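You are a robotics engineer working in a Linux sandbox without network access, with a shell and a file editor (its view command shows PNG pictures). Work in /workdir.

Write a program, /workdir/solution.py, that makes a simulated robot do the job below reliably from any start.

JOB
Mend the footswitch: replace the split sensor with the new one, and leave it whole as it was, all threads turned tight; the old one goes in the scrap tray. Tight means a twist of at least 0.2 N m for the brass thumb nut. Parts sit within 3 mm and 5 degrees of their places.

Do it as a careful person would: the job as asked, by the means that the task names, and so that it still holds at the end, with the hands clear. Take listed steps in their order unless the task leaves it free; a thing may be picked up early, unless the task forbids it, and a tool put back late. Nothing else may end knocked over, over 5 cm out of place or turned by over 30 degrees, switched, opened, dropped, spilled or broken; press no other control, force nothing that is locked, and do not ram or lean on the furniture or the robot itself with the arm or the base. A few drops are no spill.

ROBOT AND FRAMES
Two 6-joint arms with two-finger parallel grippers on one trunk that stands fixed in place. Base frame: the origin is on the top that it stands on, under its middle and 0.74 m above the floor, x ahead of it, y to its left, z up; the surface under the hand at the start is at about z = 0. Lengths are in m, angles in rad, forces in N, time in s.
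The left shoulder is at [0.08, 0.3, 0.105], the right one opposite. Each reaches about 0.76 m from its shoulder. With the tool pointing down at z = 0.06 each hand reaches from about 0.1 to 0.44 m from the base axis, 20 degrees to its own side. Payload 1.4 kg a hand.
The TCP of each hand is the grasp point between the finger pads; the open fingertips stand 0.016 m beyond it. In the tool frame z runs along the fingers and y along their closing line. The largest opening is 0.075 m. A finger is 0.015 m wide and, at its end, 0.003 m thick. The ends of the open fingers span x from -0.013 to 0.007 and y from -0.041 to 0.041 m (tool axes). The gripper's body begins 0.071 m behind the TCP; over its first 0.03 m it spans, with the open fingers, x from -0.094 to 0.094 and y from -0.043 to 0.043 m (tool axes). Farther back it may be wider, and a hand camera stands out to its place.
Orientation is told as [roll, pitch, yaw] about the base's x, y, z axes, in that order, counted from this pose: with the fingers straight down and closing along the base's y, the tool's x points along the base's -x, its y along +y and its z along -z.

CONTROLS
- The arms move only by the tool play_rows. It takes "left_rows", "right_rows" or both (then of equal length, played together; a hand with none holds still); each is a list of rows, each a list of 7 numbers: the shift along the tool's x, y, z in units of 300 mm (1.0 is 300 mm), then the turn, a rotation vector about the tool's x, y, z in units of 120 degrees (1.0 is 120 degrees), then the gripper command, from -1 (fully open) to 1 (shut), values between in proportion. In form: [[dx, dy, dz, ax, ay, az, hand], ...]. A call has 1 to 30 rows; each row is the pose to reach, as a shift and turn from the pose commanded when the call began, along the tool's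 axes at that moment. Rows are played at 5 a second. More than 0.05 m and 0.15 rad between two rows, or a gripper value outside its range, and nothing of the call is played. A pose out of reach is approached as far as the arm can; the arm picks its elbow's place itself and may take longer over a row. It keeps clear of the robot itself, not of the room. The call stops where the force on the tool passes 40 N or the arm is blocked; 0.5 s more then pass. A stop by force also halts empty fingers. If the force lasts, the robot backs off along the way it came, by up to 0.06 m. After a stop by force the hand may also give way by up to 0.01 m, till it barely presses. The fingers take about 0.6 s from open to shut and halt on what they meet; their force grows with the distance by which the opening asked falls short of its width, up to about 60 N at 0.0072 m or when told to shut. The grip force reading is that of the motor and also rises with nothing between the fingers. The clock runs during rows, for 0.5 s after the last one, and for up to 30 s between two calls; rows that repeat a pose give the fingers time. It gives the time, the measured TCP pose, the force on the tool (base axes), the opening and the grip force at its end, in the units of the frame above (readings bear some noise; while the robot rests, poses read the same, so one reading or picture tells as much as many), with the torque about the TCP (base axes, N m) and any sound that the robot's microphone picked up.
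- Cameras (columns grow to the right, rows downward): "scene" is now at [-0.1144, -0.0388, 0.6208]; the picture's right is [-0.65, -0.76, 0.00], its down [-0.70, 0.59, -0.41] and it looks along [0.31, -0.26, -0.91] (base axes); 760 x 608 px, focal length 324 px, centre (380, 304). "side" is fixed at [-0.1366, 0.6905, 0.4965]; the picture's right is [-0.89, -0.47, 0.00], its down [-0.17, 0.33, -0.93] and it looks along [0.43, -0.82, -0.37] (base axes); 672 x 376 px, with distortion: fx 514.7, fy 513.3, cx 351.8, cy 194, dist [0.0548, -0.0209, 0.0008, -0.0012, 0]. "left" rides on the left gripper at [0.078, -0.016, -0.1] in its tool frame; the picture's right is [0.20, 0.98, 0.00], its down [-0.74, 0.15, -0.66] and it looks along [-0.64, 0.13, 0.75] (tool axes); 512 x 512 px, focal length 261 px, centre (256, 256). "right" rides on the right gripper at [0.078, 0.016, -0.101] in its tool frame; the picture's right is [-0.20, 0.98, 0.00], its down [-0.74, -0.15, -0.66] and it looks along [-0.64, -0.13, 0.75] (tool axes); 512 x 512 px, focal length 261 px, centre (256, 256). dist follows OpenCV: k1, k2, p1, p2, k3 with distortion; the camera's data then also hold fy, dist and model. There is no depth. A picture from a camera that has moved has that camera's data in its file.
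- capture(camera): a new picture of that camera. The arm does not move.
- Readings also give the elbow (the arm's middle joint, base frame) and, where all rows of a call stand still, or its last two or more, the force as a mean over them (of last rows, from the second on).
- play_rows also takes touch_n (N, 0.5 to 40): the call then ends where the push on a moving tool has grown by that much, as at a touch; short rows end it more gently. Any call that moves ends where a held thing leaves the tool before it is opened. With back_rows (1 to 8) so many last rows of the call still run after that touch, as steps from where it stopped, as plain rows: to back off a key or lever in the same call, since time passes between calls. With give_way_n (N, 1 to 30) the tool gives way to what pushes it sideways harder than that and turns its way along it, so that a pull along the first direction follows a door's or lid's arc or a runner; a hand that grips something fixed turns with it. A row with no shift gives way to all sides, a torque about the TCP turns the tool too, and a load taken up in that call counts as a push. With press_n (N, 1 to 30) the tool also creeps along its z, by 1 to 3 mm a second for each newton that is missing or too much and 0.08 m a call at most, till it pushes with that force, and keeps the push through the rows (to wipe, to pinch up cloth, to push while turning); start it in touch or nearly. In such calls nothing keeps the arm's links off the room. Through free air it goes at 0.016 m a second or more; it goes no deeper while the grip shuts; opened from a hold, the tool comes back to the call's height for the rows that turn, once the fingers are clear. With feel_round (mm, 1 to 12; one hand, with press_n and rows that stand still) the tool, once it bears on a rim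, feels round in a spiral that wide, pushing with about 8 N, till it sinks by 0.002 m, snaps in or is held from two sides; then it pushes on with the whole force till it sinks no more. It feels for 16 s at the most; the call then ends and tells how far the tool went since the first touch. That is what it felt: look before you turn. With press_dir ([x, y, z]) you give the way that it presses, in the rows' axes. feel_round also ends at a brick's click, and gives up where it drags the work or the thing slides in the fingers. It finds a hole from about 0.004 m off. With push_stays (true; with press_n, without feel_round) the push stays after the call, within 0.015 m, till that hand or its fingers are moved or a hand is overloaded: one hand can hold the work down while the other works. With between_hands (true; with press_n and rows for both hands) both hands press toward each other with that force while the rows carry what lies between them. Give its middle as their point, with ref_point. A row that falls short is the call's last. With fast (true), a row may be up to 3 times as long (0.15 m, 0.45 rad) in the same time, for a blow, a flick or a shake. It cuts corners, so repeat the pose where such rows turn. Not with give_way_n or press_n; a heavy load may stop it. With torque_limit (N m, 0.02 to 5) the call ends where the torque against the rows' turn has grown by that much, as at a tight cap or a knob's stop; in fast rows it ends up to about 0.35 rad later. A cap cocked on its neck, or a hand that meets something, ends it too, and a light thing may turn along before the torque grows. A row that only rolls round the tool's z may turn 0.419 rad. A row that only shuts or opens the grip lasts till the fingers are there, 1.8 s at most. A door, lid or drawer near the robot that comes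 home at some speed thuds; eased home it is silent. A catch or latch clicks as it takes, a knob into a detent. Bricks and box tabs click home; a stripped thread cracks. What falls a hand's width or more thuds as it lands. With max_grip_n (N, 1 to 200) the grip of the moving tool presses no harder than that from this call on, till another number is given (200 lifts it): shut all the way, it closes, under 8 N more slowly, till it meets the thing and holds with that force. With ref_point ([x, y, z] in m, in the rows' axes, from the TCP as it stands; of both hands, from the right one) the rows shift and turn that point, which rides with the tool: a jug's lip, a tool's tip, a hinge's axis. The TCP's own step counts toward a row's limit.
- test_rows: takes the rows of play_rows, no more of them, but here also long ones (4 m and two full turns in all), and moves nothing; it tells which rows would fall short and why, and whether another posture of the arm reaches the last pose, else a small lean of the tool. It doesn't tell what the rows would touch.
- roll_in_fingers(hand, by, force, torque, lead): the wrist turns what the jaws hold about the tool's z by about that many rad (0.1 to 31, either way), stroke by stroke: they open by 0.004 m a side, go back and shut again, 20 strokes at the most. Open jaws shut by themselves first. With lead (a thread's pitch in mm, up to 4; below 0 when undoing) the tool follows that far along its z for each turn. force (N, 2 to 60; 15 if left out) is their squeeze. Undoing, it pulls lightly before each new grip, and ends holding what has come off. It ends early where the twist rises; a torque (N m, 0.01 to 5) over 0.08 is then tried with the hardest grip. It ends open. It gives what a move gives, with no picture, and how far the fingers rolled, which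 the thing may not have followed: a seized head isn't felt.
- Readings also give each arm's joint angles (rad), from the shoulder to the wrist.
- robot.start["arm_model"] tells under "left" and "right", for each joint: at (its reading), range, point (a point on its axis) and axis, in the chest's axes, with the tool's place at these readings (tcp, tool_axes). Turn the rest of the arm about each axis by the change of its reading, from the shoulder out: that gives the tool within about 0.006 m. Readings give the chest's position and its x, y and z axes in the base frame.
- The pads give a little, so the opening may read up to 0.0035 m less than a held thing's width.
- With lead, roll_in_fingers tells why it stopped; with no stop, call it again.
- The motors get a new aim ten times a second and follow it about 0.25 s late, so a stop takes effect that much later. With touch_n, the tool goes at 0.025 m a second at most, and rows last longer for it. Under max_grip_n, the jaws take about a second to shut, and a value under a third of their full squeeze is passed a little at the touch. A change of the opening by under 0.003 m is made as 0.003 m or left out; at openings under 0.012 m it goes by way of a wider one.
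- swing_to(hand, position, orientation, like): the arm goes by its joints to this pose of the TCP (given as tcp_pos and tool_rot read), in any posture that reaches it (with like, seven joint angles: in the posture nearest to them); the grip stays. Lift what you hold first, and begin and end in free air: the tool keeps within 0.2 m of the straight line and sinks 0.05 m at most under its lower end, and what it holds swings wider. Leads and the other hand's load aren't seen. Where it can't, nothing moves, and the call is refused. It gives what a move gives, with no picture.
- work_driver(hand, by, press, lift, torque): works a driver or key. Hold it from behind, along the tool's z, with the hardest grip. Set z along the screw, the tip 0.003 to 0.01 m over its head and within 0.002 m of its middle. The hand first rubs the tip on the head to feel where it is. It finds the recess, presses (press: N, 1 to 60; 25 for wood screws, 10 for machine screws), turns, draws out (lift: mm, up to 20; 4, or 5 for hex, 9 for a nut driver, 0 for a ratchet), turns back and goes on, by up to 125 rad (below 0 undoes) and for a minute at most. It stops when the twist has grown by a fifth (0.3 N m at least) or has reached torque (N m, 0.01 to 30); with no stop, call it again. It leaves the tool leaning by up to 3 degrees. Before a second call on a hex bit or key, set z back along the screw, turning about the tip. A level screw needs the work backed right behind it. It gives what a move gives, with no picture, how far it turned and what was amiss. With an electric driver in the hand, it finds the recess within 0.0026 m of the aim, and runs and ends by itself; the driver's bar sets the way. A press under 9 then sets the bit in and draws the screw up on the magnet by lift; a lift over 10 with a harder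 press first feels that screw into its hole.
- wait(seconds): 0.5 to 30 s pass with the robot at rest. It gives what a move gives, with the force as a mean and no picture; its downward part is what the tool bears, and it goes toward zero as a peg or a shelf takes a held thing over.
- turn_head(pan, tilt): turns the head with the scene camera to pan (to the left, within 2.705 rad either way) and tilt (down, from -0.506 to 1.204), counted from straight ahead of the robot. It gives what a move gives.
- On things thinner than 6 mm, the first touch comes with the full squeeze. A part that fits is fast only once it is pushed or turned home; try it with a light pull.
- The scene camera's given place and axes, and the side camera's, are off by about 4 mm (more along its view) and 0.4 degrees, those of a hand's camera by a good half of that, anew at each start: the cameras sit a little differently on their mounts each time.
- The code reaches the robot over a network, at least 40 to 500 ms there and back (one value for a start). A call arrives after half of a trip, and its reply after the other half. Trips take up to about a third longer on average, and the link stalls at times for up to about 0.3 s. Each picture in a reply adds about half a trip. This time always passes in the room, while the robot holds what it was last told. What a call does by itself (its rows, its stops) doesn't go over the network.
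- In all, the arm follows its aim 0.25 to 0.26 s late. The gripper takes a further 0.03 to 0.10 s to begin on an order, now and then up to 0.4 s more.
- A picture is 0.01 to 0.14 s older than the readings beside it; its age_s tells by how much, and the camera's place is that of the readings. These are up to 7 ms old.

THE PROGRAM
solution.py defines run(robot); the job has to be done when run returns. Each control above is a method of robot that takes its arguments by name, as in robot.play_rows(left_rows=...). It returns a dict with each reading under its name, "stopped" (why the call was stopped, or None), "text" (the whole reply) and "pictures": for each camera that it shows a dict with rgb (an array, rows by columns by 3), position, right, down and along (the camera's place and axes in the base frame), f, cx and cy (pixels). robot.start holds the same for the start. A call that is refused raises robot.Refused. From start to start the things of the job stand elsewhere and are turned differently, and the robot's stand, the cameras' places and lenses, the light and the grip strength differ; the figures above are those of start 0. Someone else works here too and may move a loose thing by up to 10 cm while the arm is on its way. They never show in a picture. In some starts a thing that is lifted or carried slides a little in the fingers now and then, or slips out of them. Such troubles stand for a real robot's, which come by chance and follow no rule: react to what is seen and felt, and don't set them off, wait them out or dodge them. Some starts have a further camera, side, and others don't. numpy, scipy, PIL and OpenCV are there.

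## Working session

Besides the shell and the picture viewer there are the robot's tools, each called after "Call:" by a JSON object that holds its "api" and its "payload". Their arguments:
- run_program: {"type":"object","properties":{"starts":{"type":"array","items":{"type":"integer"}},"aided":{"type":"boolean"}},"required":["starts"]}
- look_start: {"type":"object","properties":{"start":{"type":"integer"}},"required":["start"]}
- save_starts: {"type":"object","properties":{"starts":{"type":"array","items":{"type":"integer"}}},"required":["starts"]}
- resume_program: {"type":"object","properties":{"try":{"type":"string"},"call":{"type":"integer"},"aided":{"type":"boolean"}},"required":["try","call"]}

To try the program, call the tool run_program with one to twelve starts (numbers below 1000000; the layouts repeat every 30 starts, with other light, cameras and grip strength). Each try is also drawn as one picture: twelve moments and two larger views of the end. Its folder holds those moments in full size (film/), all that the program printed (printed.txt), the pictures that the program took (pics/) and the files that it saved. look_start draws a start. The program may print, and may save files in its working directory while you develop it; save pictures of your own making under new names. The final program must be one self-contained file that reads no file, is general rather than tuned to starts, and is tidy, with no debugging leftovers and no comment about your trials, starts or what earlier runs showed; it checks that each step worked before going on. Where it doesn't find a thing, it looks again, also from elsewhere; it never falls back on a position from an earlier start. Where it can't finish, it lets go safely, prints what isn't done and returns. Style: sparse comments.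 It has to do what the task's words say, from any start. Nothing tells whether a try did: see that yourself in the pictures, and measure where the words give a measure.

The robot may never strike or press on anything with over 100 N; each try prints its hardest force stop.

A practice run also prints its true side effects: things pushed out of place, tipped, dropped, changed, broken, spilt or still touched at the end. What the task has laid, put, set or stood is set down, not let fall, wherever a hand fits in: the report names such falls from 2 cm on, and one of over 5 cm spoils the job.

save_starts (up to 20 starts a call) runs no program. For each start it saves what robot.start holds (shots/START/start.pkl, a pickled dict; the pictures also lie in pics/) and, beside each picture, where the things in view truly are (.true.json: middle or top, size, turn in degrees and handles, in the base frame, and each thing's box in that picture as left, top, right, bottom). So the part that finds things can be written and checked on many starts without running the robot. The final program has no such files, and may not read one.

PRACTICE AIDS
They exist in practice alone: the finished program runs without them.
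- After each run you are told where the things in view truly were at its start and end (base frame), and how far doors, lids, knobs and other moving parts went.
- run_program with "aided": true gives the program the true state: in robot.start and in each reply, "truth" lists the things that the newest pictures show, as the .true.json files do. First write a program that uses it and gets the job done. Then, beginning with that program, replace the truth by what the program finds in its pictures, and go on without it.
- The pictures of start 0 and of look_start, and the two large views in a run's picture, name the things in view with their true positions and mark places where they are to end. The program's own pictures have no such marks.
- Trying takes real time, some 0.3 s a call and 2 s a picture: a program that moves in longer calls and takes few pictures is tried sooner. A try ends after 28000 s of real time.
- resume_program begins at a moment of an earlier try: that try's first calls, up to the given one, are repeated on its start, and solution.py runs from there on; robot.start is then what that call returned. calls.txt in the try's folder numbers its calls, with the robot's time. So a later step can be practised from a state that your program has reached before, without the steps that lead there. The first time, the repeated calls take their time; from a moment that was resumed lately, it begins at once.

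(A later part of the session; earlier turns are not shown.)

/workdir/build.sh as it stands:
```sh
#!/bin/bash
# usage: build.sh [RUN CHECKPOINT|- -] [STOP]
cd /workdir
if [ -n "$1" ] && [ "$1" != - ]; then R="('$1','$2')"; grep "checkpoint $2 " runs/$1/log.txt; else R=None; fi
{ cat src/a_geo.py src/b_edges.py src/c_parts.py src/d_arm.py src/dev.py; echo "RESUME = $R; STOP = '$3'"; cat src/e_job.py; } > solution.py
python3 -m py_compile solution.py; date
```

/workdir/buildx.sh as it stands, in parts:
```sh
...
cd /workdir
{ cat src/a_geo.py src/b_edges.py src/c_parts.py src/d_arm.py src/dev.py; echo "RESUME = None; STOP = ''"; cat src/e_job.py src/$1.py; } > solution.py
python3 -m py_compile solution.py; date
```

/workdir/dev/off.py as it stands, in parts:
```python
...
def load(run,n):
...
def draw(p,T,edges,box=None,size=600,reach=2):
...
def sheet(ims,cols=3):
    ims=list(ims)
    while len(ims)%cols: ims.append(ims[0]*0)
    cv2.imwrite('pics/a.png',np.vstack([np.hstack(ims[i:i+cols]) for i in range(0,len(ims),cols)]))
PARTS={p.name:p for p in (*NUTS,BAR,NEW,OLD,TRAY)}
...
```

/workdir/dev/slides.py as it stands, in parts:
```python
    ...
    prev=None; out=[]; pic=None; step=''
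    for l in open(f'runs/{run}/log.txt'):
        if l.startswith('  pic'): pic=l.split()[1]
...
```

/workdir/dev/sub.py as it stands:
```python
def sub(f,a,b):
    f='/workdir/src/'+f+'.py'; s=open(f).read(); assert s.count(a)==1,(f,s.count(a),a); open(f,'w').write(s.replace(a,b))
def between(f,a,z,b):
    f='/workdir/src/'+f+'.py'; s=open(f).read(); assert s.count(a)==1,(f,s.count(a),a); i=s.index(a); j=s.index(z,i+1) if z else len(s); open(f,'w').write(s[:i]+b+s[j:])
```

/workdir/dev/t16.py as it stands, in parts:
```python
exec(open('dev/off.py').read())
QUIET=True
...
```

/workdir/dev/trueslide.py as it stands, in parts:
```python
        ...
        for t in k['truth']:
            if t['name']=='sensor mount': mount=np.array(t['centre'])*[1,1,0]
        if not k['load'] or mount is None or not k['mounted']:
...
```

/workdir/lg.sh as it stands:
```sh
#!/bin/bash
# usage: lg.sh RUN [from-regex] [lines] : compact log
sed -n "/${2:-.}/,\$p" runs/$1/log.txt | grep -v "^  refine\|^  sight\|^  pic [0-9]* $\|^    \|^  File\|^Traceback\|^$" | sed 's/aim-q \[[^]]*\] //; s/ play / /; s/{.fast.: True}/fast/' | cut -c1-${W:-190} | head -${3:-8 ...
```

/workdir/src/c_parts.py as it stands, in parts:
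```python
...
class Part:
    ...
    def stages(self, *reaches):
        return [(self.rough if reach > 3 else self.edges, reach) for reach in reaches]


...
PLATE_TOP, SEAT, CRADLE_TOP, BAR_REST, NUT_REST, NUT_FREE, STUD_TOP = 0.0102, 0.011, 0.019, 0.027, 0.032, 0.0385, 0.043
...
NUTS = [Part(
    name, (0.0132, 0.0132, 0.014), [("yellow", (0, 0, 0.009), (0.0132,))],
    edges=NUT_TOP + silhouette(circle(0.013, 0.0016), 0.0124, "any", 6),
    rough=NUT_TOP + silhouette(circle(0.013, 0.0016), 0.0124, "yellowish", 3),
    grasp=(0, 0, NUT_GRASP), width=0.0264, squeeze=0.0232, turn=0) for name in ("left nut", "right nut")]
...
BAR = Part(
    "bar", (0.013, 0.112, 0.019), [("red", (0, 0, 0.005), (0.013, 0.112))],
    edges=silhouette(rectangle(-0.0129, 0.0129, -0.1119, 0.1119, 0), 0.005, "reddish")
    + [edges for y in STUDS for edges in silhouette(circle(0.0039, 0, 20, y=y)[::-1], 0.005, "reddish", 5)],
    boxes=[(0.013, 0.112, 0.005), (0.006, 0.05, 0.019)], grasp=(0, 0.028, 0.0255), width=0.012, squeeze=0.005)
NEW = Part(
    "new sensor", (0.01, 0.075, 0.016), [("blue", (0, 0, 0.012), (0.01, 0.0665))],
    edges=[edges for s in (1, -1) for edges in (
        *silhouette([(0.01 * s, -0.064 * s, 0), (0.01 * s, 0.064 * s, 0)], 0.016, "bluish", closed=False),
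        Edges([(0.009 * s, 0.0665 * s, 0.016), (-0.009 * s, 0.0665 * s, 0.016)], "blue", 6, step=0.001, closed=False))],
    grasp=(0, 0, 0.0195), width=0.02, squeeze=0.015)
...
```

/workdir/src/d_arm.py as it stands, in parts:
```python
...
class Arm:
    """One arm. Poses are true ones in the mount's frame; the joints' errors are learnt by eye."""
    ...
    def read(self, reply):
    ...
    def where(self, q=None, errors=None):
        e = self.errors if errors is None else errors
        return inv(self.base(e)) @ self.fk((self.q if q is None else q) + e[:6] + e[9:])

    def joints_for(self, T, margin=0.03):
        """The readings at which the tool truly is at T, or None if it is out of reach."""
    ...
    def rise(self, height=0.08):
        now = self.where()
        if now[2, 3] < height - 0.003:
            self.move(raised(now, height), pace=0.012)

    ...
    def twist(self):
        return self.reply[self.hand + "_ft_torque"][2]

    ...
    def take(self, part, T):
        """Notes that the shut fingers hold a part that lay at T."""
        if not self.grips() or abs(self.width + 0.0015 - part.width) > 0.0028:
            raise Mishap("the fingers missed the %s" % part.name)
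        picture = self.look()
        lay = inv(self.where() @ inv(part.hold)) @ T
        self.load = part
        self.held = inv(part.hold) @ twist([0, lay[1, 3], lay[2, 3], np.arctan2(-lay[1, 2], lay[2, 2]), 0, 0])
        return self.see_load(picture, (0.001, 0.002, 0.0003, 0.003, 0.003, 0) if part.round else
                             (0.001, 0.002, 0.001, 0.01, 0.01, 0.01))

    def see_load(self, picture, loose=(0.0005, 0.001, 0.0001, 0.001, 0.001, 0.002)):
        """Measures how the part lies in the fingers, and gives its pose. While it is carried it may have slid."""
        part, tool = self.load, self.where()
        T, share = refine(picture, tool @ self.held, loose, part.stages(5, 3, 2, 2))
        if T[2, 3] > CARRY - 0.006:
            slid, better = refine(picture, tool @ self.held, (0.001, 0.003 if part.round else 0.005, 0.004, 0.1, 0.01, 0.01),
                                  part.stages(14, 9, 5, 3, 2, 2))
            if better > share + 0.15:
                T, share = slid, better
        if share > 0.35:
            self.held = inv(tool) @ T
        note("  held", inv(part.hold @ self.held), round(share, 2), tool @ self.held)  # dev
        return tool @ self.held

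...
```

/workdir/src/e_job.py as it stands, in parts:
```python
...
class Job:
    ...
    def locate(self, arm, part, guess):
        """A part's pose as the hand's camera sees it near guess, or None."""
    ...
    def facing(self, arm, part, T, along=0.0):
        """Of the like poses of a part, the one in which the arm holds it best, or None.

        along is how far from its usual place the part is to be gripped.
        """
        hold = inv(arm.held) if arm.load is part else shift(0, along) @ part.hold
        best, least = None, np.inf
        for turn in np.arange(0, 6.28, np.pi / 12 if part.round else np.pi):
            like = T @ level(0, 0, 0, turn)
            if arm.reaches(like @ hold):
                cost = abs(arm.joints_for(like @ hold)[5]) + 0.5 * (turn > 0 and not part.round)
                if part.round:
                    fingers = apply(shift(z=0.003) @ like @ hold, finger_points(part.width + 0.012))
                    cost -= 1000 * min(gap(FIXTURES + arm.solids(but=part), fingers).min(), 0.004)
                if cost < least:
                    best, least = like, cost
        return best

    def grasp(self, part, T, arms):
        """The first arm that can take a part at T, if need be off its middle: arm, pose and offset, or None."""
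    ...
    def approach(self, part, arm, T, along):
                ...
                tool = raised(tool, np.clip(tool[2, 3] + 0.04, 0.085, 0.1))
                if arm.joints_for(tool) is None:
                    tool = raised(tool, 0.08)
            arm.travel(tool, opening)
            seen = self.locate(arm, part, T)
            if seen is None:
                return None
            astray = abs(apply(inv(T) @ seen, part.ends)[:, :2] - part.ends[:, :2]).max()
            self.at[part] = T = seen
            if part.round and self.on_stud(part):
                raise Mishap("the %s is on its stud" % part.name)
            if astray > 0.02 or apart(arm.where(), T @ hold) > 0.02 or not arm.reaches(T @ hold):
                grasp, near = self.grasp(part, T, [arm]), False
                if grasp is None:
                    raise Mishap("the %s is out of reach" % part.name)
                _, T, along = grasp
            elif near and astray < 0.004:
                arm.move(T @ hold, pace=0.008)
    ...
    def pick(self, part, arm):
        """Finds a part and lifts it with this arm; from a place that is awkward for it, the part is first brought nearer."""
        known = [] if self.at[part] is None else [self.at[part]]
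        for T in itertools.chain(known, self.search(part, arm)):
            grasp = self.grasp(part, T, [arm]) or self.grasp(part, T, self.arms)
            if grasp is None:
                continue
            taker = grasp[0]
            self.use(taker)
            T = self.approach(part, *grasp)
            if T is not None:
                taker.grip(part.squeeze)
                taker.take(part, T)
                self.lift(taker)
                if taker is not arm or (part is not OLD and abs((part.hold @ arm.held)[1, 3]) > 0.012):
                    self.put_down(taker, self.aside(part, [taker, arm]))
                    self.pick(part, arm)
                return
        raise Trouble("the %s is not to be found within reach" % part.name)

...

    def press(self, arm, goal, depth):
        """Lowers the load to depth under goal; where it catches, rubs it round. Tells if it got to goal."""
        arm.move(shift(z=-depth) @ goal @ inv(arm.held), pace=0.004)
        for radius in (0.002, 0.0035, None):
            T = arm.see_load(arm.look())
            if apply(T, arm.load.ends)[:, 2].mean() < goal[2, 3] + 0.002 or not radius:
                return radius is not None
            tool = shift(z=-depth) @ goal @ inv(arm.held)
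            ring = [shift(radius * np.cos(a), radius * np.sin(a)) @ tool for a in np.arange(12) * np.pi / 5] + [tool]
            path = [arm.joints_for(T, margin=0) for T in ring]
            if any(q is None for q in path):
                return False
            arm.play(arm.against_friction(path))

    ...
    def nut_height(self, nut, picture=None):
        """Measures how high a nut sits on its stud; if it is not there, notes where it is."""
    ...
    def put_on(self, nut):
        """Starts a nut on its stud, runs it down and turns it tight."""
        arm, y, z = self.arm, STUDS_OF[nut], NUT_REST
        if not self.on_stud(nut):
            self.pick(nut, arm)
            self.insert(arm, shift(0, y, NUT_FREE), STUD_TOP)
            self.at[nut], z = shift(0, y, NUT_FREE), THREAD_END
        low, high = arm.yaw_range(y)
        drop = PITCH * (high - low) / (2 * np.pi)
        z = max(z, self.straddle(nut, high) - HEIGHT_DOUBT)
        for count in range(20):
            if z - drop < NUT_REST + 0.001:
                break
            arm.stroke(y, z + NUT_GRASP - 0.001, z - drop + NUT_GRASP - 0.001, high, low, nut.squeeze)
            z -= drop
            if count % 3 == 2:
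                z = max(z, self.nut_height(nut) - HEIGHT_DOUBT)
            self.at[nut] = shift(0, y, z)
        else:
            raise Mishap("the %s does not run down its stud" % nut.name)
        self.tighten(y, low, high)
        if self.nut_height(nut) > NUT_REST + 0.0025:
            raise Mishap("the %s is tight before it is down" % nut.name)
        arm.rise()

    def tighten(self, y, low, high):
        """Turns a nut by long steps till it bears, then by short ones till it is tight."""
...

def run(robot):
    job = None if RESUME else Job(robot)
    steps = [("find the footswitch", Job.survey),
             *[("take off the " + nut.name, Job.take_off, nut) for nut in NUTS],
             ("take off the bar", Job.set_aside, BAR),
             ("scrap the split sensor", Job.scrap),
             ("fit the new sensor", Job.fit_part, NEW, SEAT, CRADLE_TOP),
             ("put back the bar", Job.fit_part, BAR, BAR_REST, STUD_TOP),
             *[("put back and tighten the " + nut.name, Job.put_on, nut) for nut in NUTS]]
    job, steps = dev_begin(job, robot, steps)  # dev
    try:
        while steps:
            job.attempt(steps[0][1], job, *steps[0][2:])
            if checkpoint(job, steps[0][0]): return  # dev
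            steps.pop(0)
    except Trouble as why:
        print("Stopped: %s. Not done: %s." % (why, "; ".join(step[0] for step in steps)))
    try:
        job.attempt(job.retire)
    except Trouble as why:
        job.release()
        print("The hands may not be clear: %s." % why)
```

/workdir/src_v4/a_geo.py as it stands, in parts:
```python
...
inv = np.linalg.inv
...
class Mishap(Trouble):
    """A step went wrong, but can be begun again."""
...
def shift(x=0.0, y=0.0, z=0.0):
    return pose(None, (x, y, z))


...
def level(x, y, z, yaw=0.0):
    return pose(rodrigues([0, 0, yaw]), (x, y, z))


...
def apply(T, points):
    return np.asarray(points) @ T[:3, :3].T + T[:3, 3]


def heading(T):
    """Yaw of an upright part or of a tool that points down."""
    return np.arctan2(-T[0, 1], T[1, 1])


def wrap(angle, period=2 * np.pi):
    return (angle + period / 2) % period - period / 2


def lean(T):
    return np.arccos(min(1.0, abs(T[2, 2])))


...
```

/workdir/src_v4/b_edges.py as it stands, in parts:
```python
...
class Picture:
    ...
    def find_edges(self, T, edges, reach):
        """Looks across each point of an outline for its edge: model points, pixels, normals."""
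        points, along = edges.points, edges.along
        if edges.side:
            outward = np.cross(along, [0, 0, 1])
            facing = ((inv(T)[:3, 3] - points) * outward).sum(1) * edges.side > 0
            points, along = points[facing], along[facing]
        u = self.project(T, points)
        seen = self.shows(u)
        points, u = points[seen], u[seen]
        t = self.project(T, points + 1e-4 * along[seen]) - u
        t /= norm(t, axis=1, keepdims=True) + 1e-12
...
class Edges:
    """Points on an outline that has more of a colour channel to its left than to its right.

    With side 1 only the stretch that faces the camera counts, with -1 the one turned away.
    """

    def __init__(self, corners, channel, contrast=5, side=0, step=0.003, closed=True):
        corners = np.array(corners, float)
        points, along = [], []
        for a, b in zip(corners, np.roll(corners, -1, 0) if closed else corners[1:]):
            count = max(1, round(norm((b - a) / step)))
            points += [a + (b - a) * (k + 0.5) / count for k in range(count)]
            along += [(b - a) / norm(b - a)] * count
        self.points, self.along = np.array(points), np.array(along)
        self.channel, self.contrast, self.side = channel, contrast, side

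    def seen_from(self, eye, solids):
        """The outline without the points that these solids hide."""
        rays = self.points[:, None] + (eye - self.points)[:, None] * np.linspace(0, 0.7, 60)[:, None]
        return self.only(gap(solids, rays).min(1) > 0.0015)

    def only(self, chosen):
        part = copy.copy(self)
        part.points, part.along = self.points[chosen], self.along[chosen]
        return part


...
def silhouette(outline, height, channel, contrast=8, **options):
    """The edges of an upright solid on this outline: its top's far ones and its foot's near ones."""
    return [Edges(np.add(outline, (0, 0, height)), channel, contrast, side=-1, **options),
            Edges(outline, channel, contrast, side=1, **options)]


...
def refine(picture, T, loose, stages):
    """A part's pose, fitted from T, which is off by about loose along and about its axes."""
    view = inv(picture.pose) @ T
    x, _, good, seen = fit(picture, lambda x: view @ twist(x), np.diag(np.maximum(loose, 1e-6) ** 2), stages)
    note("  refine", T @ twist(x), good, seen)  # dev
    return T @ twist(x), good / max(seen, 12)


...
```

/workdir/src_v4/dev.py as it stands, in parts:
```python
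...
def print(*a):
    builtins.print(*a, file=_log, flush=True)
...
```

```bash
cd /workdir; python3 - <<'EOF'
exec(open('/workdir/dev/sub.py').read())
sub('b_edges', '''    With side 1 only the stretch that faces the camera counts, with -1 the one turned away.
''', '''    With side 1 only the stretch that faces the camera counts, with -1 the one turned away.
    An edge that cannot be mistaken is looked for span times as far as others.
''')
sub('b_edges', 'step=0.003, closed=True):', 'step=0.003, closed=True, span=1):')
sub('b_edges', 'self.channel, self.contrast, self.side = channel, contrast, side', 'self.channel, self.contrast, self.side, self.span = channel, contrast, side, span')
sub('b_edges', 'points, along = edges.points, edges.along\n', 'points, along, reach = edges.points, edges.along, reach * edges.span\n')
EOF
cat > dev/locbench.py <<'EOF'
exec(open('dev/off.py').read())
import glob,os
src=open('src/e_job.py').read(); exec(src[:src.index('def run(')])
QUIET=True
def variants():
    def bands(span): return [Edges([(0.009 * s, 0.0665 * s, 0.016), (-0.009 * s, 0.0665 * s, 0.016)], "blue", 6, step=0.001, closed=False, span=span) for s in (1,-1)]
    def sides(k): return [e for s in (1,-1) for e in silhouette([(0.01 * s, -0.064 * s, 0), (0.01 * s, 0.064 * s, 0)], 0.016, "bluish", closed=False)[:k]]
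    return {'old':sides(2)+bands(1),'both2':sides(2)+bands(2),'far2':sides(1)+bands(2)}
class A:
    def look(s): s.p.mounted=True; return s.p
res={}
from multiprocessing import Pool
def work(run):
    out=[]
    log=open(f'runs/{run}/log.txt').read().split('\n')
    for i,l in enumerate(log):
        if l.startswith('  spot new sensor') and log[i-1].startswith('  pic'):
            n=int(log[i-1].split()[1]); p=load(run,n)
            tr={t['name']:t for t in p.k['truth']}
            if 'sensor' not in tr or not p.k['mounted']: continue
            m=tr.get('sensor mount') or mm
            mm=m
            t=tr['sensor']; c=np.array(t['centre'])-np.array(m['centre'])*[1,1,0]-[0,0,0.008]
            row=[]
            for name,edges in variants().items():
                NEW.edges=NEW.rough=edges
                job=Job.__new__(Job); job.at={PARTS[k]:T for k,T in p.k['at'].items()}
                a=A(); a.p=p
                T=job.locate(a,NEW,job.at[NEW])
                d=None if T is None else (inv(T)@np.r_[c,1])[:3]*1000
                row.append((name,d,None if T is None else np.degrees(lean(T))))
            out.append((run,n,int(p.tool[2,3]*1000),t['tilt'],row))
    return out
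runs=[os.path.basename(r) for r in sorted(glob.glob('runs/021_*')+glob.glob('runs/024_*'))]
def safe(r):
    try: return work(r)
    except Exception as e: print(r,repr(e)); return []
with Pool(4) as P: R=sum(P.map(safe,runs),[])
for run,n,z,tilt,row in R:
    if any(d is None or abs(d).max()>2.5 or abs(l-tilt)>1.5 for _,d,l in row): print(run,n,z,tilt,*['%s %s %s'%(a,None if d is None else d.round(1),l and round(l,1)) for a,d,l in row])
for k in range(3):
    D=np.array([r[4][k][1] for r in R if r[4][k][1] is not None]); print(R[0][4][k][0],len(D),len(R),D.mean(0),D.std(0),abs(D).max(0))
EOF
nproc; time python3 dev/locbench.py
```

```text
2
021_start116 TypeError("'NoneType' object is not subscriptable")
024_start146 TypeError("'NoneType' object is not subscriptable")
021_start135 42 67 2 old [-0.5  1.5  2. ] 0.0 both2 [-0.5  1.5  2. ] 0.0 far2 [-1.1  1.5  2. ] 0.0
021_start143 38 38 0 old [0.9 1.9 3.4] 0.9 both2 [0.9 1.9 3.4] 0.9 far2 [1.7 1.2 0. ] 0.0
024_start157 34 86 0 old [1.  1.9 3.5] 1.0 both2 [1.  1.9 3.5] 1.0 far2 [0.3 1.5 0. ] 0.0
024_start157 35 35 0 old [2.1 7.5 7.6] 0.7 both2 [1.8 2.8 5.9] 3.0 far2 [0.2 1.7 0. ] 0.0
024_start157 36 30 0 old [2.  7.2 6.6] 0.1 both2 [1.6 2.2 4.5] 2.2 far2 [0.4 1.7 0. ] 0.0
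024_start157 43 69 3 old [0.5 2.  4.8] 0.0 both2 [0.4 1.2 4. ] 0.0 far2 [0.3 1.2 4. ] 0.0
024_start157 44 88 3 old [0.2 1.7 4. ] 0.0 both2 [0.2 1.7 4. ] 0.0 far2 [0.1 1.6 4. ] 0.0
024_start157 45 48 3 old [0.5 2.1 4. ] 0.0 both2 [0.5 2.1 4. ] 0.0 far2 [0.3 2.1 4. ] 0.0
old 33 33 [0.07 1.25 1.38] [0.73 1.65 1.98] [2.14 7.46 7.62]
both2 33 33 [0.04 0.95 1.29] [0.67 0.69 1.61] [1.81 2.84 5.86]
far2 33 33 [-0.16  0.84  0.62] [0.61 0.56 1.16] [1.7  2.09 4.  ]
real	0m17.695s
user	0m27.661s
sys	0m0.477s
```

```bash
cd /workdir; cat > dev/heldbench.py <<'EOF'
exec(open('dev/off.py').read())
import glob,os
QUIET=True
def variants():
    def bands(span): return [Edges([(0.009 * s, 0.0665 * s, 0.016), (-0.009 * s, 0.0665 * s, 0.016)], "blue", 6, step=0.001, closed=False, span=span) for s in (1,-1)]
    def sides(k): return [e for s in (1,-1) for e in silhouette([(0.01 * s, -0.064 * s, 0), (0.01 * s, 0.064 * s, 0)], 0.016, "bluish", closed=False)[:k]]
    return {'old':sides(2)+bands(1),'far2':sides(1)+bands(2)}
from multiprocessing import Pool
SH=[]
def note(kind,*a):
    if kind=='  held': SH.append(a[1])
def work(run):
    out=[]; held={}; mm=None
    for f in sorted(glob.glob(f'runs/{run}/k*.pkl')):
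        n=int(f[-7:-4]); k=pickle.load(open(f,'rb'))
        tr={t['name']:t for t in k['truth'] or []}
        mm=tr.get('sensor mount',mm)
        if k['load']!='new sensor': held={}; continue
        p=load(run,n); row=[]
        for name,edges in variants().items():
            NEW.edges=NEW.rough=edges
            a=Arm.__new__(Arm); a.load=NEW; a.held=held.get(name,k['held']); a.where=lambda:p.tool
            T=a.see_load(p); held[name]=a.held
            t=tr['sensor']; c=np.array(t['centre'])-np.array(mm['centre'])*[1,1,0]-[0,0,0.008]
            row.append((name,(inv(T)@np.r_[c,1])[:3]*1000,np.degrees(lean(T)),SH[-1]))
        if p.tool[2,3]<0.055 and k['mounted']: out.append((run,n,int(p.tool[2,3]*1000),t['tilt'],row))
    return out
runs=[os.path.basename(r) for r in sorted(glob.glob('runs/021_*')+glob.glob('runs/024_*'))]
with Pool(2) as P: R=sum(P.map(work,runs),[])
seen=set()
for run,n,z,tilt,row in R:
    if run not in seen: print(run,n,z,tilt,*['%s %s %.1f %.2f'%(a,d.round(1),l,s) for a,d,l,s in row]); seen.add(run)
for k in range(2):
    D=np.array([r[4][k][1] for r in R if '157' not in r[0]]); print(R[0][4][k][0],len(D),D.mean(0),D.std(0),abs(D).max(0), min(r[4][k][3] for r in R))
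EOF
sed -i 's/0.004, 0.1, 0.01, 0.01),/0.004, 0.04, 0.01, 0.01),/' src/d_arm.py; time python3 dev/heldbench.py
```

```text
021_start103 33 42 2 old [-0.9  0.3 -1.2] 0.5 0.66 far2 [-0.9  0.3 -1.2] 0.5 0.90
021_start116 43 42 0 old [-0.1  0.9 -0.7] 0.0 0.62 far2 [-0.1  0.9 -0.7] 0.0 0.85
021_start120 33 41 0 old [-0.9  1.3  0.1] 0.4 0.72 far2 [-0.9  1.3  0.1] 0.4 0.94
021_start122 33 43 1 old [-0.7  1.1 -0.2] 0.3 0.66 far2 [-0.7  1.1 -0.2] 0.3 0.86
021_start126 33 41 2 old [-1.5 -0.  -3.4] 0.4 0.52 far2 [-1.1  0.2 -1.7] 0.4 0.98
021_start129 34 40 1 old [-0.9  0.6 -0.2] 0.3 0.71 far2 [-0.9  0.6 -0.2] 0.3 0.93
021_start135 36 44 2 old [-0.9  1.1  2.5] 0.2 0.67 far2 [-0.5  0.7  1.2] 1.1 0.75
021_start143 42 42 1 old [-0.6  0.6  0.7] 0.4 0.66 far2 [-0.6  0.6  0.7] 0.4 0.82
024_start131 47 42 1 old [-0.6  0.9  0.6] 0.5 0.77 far2 [-0.5  0.9  0.6] 0.5 0.75
024_start139 39 41 0 old [-0.3  1.1  0.5] 0.4 0.70 far2 [-0.3  1.1  0.5] 0.4 0.92
024_start144 41 41 1 old [-0.7  0.8  0.9] 0.6 0.72 far2 [-0.7  0.8  0.9] 0.6 0.97
024_start146 49 45 1 old [-0.6  1.   1.8] 0.1 0.75 far2 [ 0.   0.2 -0.3] 1.4 0.82
024_start149 44 41 1 old [-0.2  0.3 -0.3] 0.3 0.64 far2 [-0.2  0.3 -0.3] 0.3 0.84
024_start153 39 41 1 old [ 0.3  0.4 -0.6] 0.4 0.75 far2 [ 0.3  0.4 -0.6] 0.4 0.98
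024_start157 40 46 2 old [0.3 6.7 5.3] 1.7 0.48 far2 [-0.5  1.1  2.1] 0.6 0.92
024_start160 39 43 0 old [-0.8  1.2  1. ] 0.5 0.59 far2 [-0.8  1.2  1. ] 0.5 0.82
024_start162 39 40 1 old [-1.3  0.5 -0.8] 0.6 0.67 far2 [-1.3  0.5 -0.8] 0.6 0.94
024_start167 39 39 0 old [-0.9  0.5  0.1] 0.5 0.72 far2 [-0.9  0.5  0.1] 0.5 0.97
old 108 [-0.74  0.71  0.08] [0.53 0.4  1.21] [1.84 1.67 3.36] 0.38
far2 108 [-0.66  0.66 -0.02] [0.53 0.38 0.74] [1.67 1.62 1.78] 0.5
real	0m11.475s
user	0m18.802s
sys	0m0.793s
```

```bash
cd /workdir; python3 - <<'EOF'
exec(open('/workdir/dev/sub.py').read())
sub('c_parts', '''        *silhouette([(0.01 * s, -0.064 * s, 0), (0.01 * s, 0.064 * s, 0)], 0.016, "bluish", closed=False),
        Edges([(0.009 * s, 0.0665 * s, 0.016), (-0.009 * s, 0.0665 * s, 0.016)], "blue", 6, step=0.001, closed=False))],''',
'''        Edges([(0.01 * s, -0.064 * s, 0.016), (0.01 * s, 0.064 * s, 0.016)], "bluish", 8, side=-1, closed=False),
        Edges([(0.009 * s, 0.0665 * s, 0.016), (-0.009 * s, 0.0665 * s, 0.016)], "blue", 6, step=0.001, closed=False, span=2))],''')
EOF
grep -A12 "pic 84" runs/024_start139/log.txt | cut -c1-120 | head -5; sed -n '/pic 84/,$p' runs/024_start139/log.txt | grep -v "^    \|File" | cut -c1-140 | head -40
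cat > /tmp/t.py <<'EOF'
exec(open('dev/off.py').read())
ims=[]
for n in (83,84):
  p=load('024_start139',n)
  for z in (0.0322,):
    T=shift(0,-0.097,z)
    ims.append(draw(p,T,NUTS[1].edges,size=600,reach=4))
    T,s=refine(p,T,(0.001, 0.001, 0.003, 0, 0, 0), NUTS[1].stages(7, 4, 2, 2))
print(p.k['at']['right nut'][2,3])
sheet(ims,2)
EOF
python3 /tmp/t.py
```

```text
  pic 84 
  refine [0.1 -97.5 34.5|0.0 -0.0 0.0] 16 71
MISHAP the right nut is not seen on its stud
Traceback (most recent call last):
  File "solution.py", line 1163, in attempt
  pic 84 
MISHAP the right nut is not seen on its stud
Traceback (most recent call last):
<run_path>.Mishap: the right nut is not seen on its stud

  592s play r 3  [0.2 -98.0 79.4|-0.3 -0.5 -114.2] aim-q [ 5. -9. -8.  4.  6. -1.] w37.8 F [-1.3, 0.1, -1.8] M 0.0 G 0.0  
  593s play r 4  [0.4 -95.6 84.7|-0.3 0.2 -89.9] aim-q [ -2.   1.  -9.   5.  -6. -11.] w37.8 F [-1.3, -0.2, -1.7] M -0.02 G 0.0  
  sight [0.2 -94.3 85.4|-0.5 0.1 -90.1] was [0.4 -95.6 84.7|-0.3 0.2 -89.9] (180, 227)
  pic 85 
  spot right nut [-2.0 -111.0 10.2|0.0 0.0 0.0] 0.97
  refine [-1.2 -103.9 22.4|-3.7 2.6 -0.1] 38 74
  refine [-2.8 -114.8 5.9|0.4 -0.1 -0.0] 21 74
  refine [-0.2 -98.9 29.1|-0.9 -0.5 0.0] 55 74
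  refine [-0.1 -97.7 30.9|0.0 -0.0 0.0] 56 74
MISHAP the right nut is on its stud
Traceback (most recent call last):
<run_path>.Mishap: the right nut is on its stud

  601s play r 28  [-0.6 -96.9 79.6|0.4 0.1 92.6] aim-q [-5. -7.  4. -2. -5. -4.] w37.8 F [1.3, 0.8, 0.6] M -0.04 G 0.1  
  602s play r 1  [-0.1 -96.5 79.2|0.1 -0.1 98.8] aim-q [ -7.  -9.   5.   6.  -4. -12.] w37.8 F [1.2, -0.3, 0.1] M 0.02 G 0.2  
  sight [-0.1 -97.2 80.1|0.0 -0.0 98.8] was [-0.1 -96.5 79.2|0.1 -0.1 98.8] (159, 227)
  pic 86 
  refine [-0.0 -96.8 31.6|-0.0 0.0 0.0] 50 74
  604s play r 3  [-0.1 -96.3 51.0|0.4 0.1 99.1] aim-q [-2.  2.  7. -5.  1. -1.] w37.8 F [0.8, -1.1, 1.5] M 0.04 G 0.1  
  sight [-0.2 -97.0 50.9|0.4 0.1 98.8] was [-0.1 -96.3 51.0|0.4 0.1 99.1] (118, 144)
  pic 87 
  refine [0.0 -96.6 31.7|-0.0 0.0 0.0] 54 74
  606s play r 1  [-0.2 -95.8 49.4|0.2 -0.4 93.3] aim-q [  4.   0. -12.   2.   0.   5.] w37.8 F [-1.9, 1.7, -0.6] M 0.0 G 0.0  
  607s play r 1  [0.1 -95.6 49.8|0.2 -0.4 93.3] aim-q [  3.  -0. -10.   1.   0.   3.] w25.6 F [-0.5, 0.1, 0.1] M -0.01 G 56.4  
  609s play r 3 {'fast': True} [0.7 -96.9 49.8|0.5 -0.2 72.8] aim-q [ -5.   4. -13.  -4.   9.  69.] w24.8 F [-1.6, -0.9, -1.0] M 0.57 G 51.1
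  610s play r 1  [-1.0 -96.2 49.6|0.2 -0.1 69.5] aim-q [ -6.   6. -16.   2.   8.  10.] w37.8 F [-1.9, 0.5, -0.6] M 0.05 G 0.0  
  sight [-1.0 -94.9 50.3|0.3 -0.2 70.0] was [-1.0 -96.2 49.6|0.2 -0.1 69.5] (198, 264)
  pic 88 
  refine [0.5 -96.6 32.1|-0.0 0.0 0.0] 51 69
  612s play r 3  [-1.0 -93.2 80.1|0.3 -0.6 70.2] aim-q [ 2. -3. -9.  3.  1. -5.] w37.8 F [-0.8, 0.5, -1.3] M -0.06 G 0.1  
=== checkpoint nut1 call 319 sim 612.0 real 1021
  616s play r 14  [23.7 -81.5 123.6|0.0 0.3 -17.9] aim-q [-5. -0. -7.  5.  6.  7.] w74.8 F [-0.4, -0.4, -1.8] M 0.05 G 0.1  
  refine [0.0 -96.7 31.9|-0.0 -0.0 0.0] 53 74
  refine [0.1 -97.6 34.3|0.0 -0.0 0.0] 15 71
0.0331537319828518
```

View /workdir/pics/a.png

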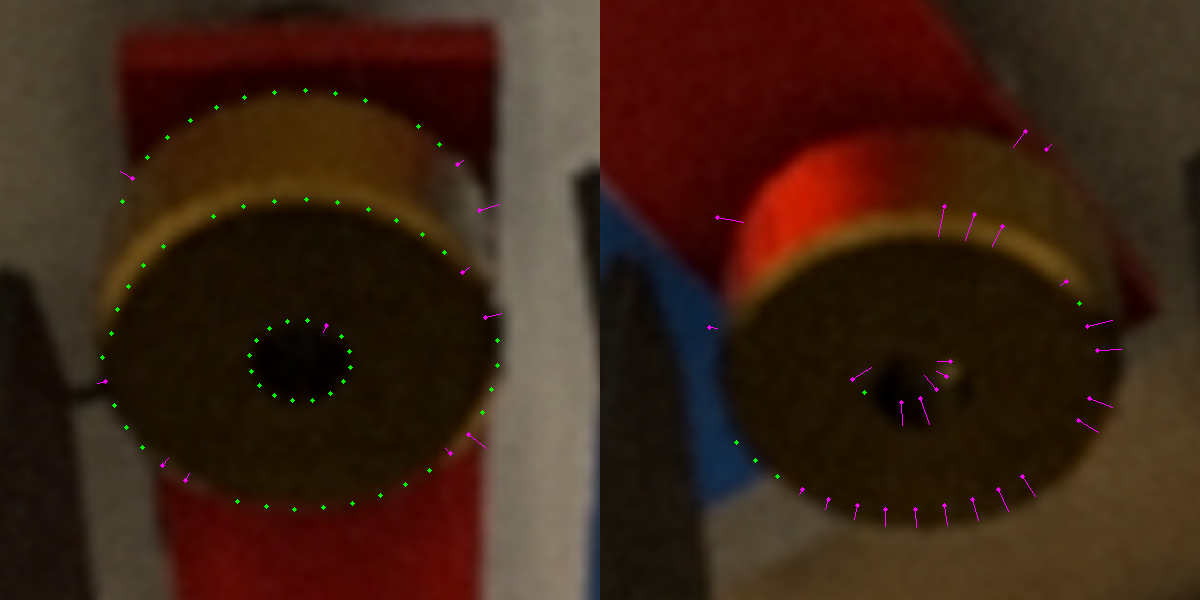

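```bash
cd /workdir; W=120 ./lg.sh 024_start160 "checkpoint undo1" 22;  W=120 ./lg.sh 024_start160 "checkpoint new" 22
```

```text
=== checkpoint undo1 call 87 sim 205.3 real 390
  208s r 10  [0.4 29.8 101.9|-0.1 0.3 -89.8] w24.3 F [2.2, -2.0, 1.8] M 0.04 G 0.0  
  spot bar [0.0 0.0 27.0|0.0 0.0 0.0] 0.81
  211s r 3  [-0.3 27.8 67.0|-0.3 0.0 -89.6] w24.3 F [0.6, -0.2, 1.4] M 0.0 G 0.0  
  spot bar [0.7 -0.2 27.0|0.0 0.0 0.0] 0.79
  213s r 2  [0.1 28.8 52.2|-0.3 0.2 -90.0] w24.3 F [0.6, 0.1, 1.1] M 0.08 G 0.1  
  214s r 1  [0.2 28.3 51.9|-0.3 0.2 -89.9] w11.4 F [0.2, -0.2, 1.0] M 0.03 G 44.3  
  held [-0.1 0.5 -0.3|0.1 0.0 0.0] 0.57 [0.2 -0.3 26.7|0.1 0.3 0.1]
  215s r 2  [0.3 27.9 59.2|-0.2 0.2 -89.6] w11.4 F [0.8, 1.3, -2.0] M -0.06 G 44.6  
  216s r 2  [-0.7 27.5 71.5|-0.8 0.2 -89.8] w11.4 F [0.1, 1.2, -2.4] M -0.04 G 43.9  
  pic 26 red pressure bar [0.255, -0.29, 0.056] yaw -89.0 tilt 0 z [0.046, 0.066]
  held [-0.0 0.5 -0.3|0.1 0.0 -0.0] 0.62 [-1.0 -0.7 46.0|0.0 0.7 0.4]
  218s r 4  [83.6 69.6 68.3|-0.2 0.2 -90.0] w11.4 F [-1.7, -0.6, -2.3] M 0.03 G 44.3  
  pic 27 red pressure bar [0.34, -0.249, 0.054] yaw -90.0 tilt 0 z [0.044, 0.064]
  held [-0.0 0.5 -0.3|0.1 0.0 0.0] 0.47 [84.1 39.7 43.2|-0.1 0.1 -0.5]
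  220s r 4  [82.8 67.0 31.7|-0.3 0.1 -89.9] w11.4 F [-2.4, -0.9, -0.8] M -0.05 G 44.0  
  221s r 1  [84.2 68.3 26.5|-0.4 0.1 -89.7] w11.4 F [0.6, -0.9, -0.2] M 0.01 G 44.3  
  222s r 1  [84.5 68.3 24.0|-0.3 0.1 -89.8] w11.4 F [-0.6, -0.7, 3.4] M 0.03 G 44.3  
  223s r 1  [84.6 68.2 23.8|-0.3 0.1 -89.8] w11.4 F [-0.2, -0.4, 6.9] M 0.04 G 44.4  
  224s r 1  [84.2 68.0 24.3|-0.4 0.1 -89.8] w25.5 F [0.8, 0.1, 0.1] M -0.01 G 0.1  
  226s r 6  [83.2 68.0 79.5|-0.6 0.1 -89.7] w25.5 F [-1.2, -0.1, -2.0] M -0.01 G 0.0  
=== checkpoint baroff call 105 sim 225.9 real 422
=== checkpoint new call 150 sim 278.7 real 520
  280s r 1  [-0.2 1.2 77.6|-0.3 -0.5 -90.3] w32.7 F [0.1, 0.5, -2.0] M -0.01 G 0.0  
  282s r 4  [82.4 69.0 86.5|-0.1 0.1 -89.8] w23.6 F [-2.9, -0.2, -1.2] M 0.07 G 0.1  
  spot bar [82.6 41.7 0.0|0.0 0.0 0.0] 0.76
  284s r 3  [82.9 69.0 42.0|-0.1 -0.0 -89.2] w23.6 F [0.1, -0.4, 0.8] M 0.0 G 0.1  
  spot bar [95.5 48.5 -0.0|0.0 0.0 4.0] 0.43
  spot bar [91.5 120.5 -0.0|0.0 0.0 0.0] 0.49
  287s r 4  [82.8 67.0 77.1|-0.7 -0.3 -89.5] w23.6 F [0.2, 0.8, -1.4] M 0.0 G 0.1  
  293s r 27  [94.1 93.8 82.9|0.3 0.2 90.8] w23.6 F [2.9, 0.9, -0.1] M 0.0 G 0.0  
  spot bar [92.0 117.3 -0.0|0.0 0.0 0.0] 0.77
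  295s r 3  [93.4 89.7 40.7|-0.0 -0.1 90.0] w23.6 F [0.9, 0.8, 0.9] M -0.01 G 0.1  
  spot bar [91.4 116.3 -0.0|0.0 0.0 0.0] 0.83
  297s r 2  [92.1 89.1 27.3|-0.2 -0.3 90.2] w23.6 F [0.1, -0.1, 0.8] M 0.0 G 0.2  
  298s r 1  [92.3 89.3 26.0|-0.1 -0.2 90.2] w11.4 F [2.6, 1.1, 2.8] M -0.05 G 44.2  
  held [-1.0 1.0 1.4|-0.1 -0.0 -0.1] 0.42 [91.0 118.2 -0.6|-0.1 0.0 -179.7]
  300s r 3  [90.6 88.5 31.5|0.7 0.1 90.1] w11.4 F [-1.0, 0.7, -1.9] M -0.01 G 44.1  
  302s r 7  [91.4 88.7 73.2|0.6 0.1 90.7] w11.4 F [-0.1, -0.1, -1.6] M -0.02 G 44.1  
  pic 51 red pressure bar [0.347, -0.171, 0.055] yaw -89.0 tilt 1 z [0.046, 0.065]
  held [-0.5 1.1 4.0|0.3 -0.0 -0.2] 0.65 [91.1 118.0 43.3|-0.3 -0.5 -179.1]
  303s r 1  [90.6 88.4 74.9|1.0 0.1 90.7] w11.4 F [0.3, 0.3, -2.0] M 0.0 G 44.2  
  309s r 27  [-1.4 27.1 76.1|-0.3 0.5 -90.2] w11.4 F [1.6, 1.2, -0.2] M 0.04 G 44.0  
  pic 52 red pressure bar [0.255, -0.29, 0.056] yaw 91.0 tilt 2 z [0.043, 0.07]
```

```bash
cd /workdir; python3 - <<'EOF'
exec(open('/workdir/dev/sub.py').read())
sub('a_geo', '''def lean(T):''', '''def aligned(T, other):
    """T, turned end for end if that brings its heading nearer to the other's."""
    return T @ level(0, 0, 0, np.pi * (abs(wrap(heading(T) - heading(other))) > np.pi / 2))


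def lean(T):''')
sub('e_job', "cost = abs(arm.joints_for(like @ hold)[5]) + 0.5 * (turn > 0 and not part.round)",
 "cost = abs(arm.joints_for(like @ hold)[5]) + (9 if part is BAR else 0.5) * (turn > 0 and not part.round)")
sub('e_job', "            self.at[part] = T = seen\n", "            self.at[part], T = aligned(seen, self.at[part]), seen\n")
sub('e_job', """            taker = grasp[0]
""", """            taker, self.at[part] = grasp[0], T
""")
sub('d_arm', """        self.load = part
        self.held = inv(part.hold) @ twist([0, lay[1, 3], lay[2, 3], np.arctan2(-lay[1, 2], lay[2, 2]), 0, 0])
""", """        held = inv(part.hold) @ twist([0, lay[1, 3], lay[2, 3], np.arctan2(-lay[1, 2], lay[2, 2]), 0, 0])
        self.load, self.held = part, inv(self.where()) @ aligned(self.where() @ held, self.things[part])
""")
sub('e_job', '''    def press(self, arm, goal, depth):
        """Lowers the load to depth under goal; where it catches, rubs it round. Tells if it got to goal."""''',
'''    def press(self, arm, goal, depth):
        """Lowers the load to depth under goal; where it catches, rubs it round. Tells if it got near goal."""''')
sub('e_job', "[:, 2].mean() < goal[2, 3] + 0.002 or not radius:", "[:, 2].mean() < goal[2, 3] + 2 * depth or not radius:")
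sub('e_job', '''        self.tighten(y, low, high)
        if self.nut_height(nut) > NUT_REST + 0.0025:
            raise Mishap("the %s is tight before it is down" % nut.name)
        arm.rise()
''', '''        self.tighten(y, low, high)
        arm.rise()
        if self.nut_height(nut) > NUT_REST + 0.0025:
            raise Mishap("the %s is tight before it is down" % nut.name)
''')
EOF
grep -n "radius is not None" src/e_job.py; ./build.sh
```

```text
294:                return radius is not None
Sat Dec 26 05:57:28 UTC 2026
```

```bash
cd /workdir; python3 - <<'EOF'
exec(open('/workdir/dev/sub.py').read())
sub('e_job', """            taker, self.at[part] = grasp[0], T
""", """            taker = grasp[0]
""")
sub('e_job', "            self.at[part], T = aligned(seen, self.at[part]), seen\n", "            self.at[part], T = aligned(seen, T if self.at[part] is None else self.at[part]), seen\n")
sub('e_job', """            if apply(T, arm.load.ends)[:, 2].mean() < goal[2, 3] + 2 * depth or not radius:
                return radius is not None
""", """            down = T[2, 3] < goal[2, 3] + 2 * depth
            if down or not radius:
                return down
""")
EOF
./build.sh
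```

```text
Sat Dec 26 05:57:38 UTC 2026
```

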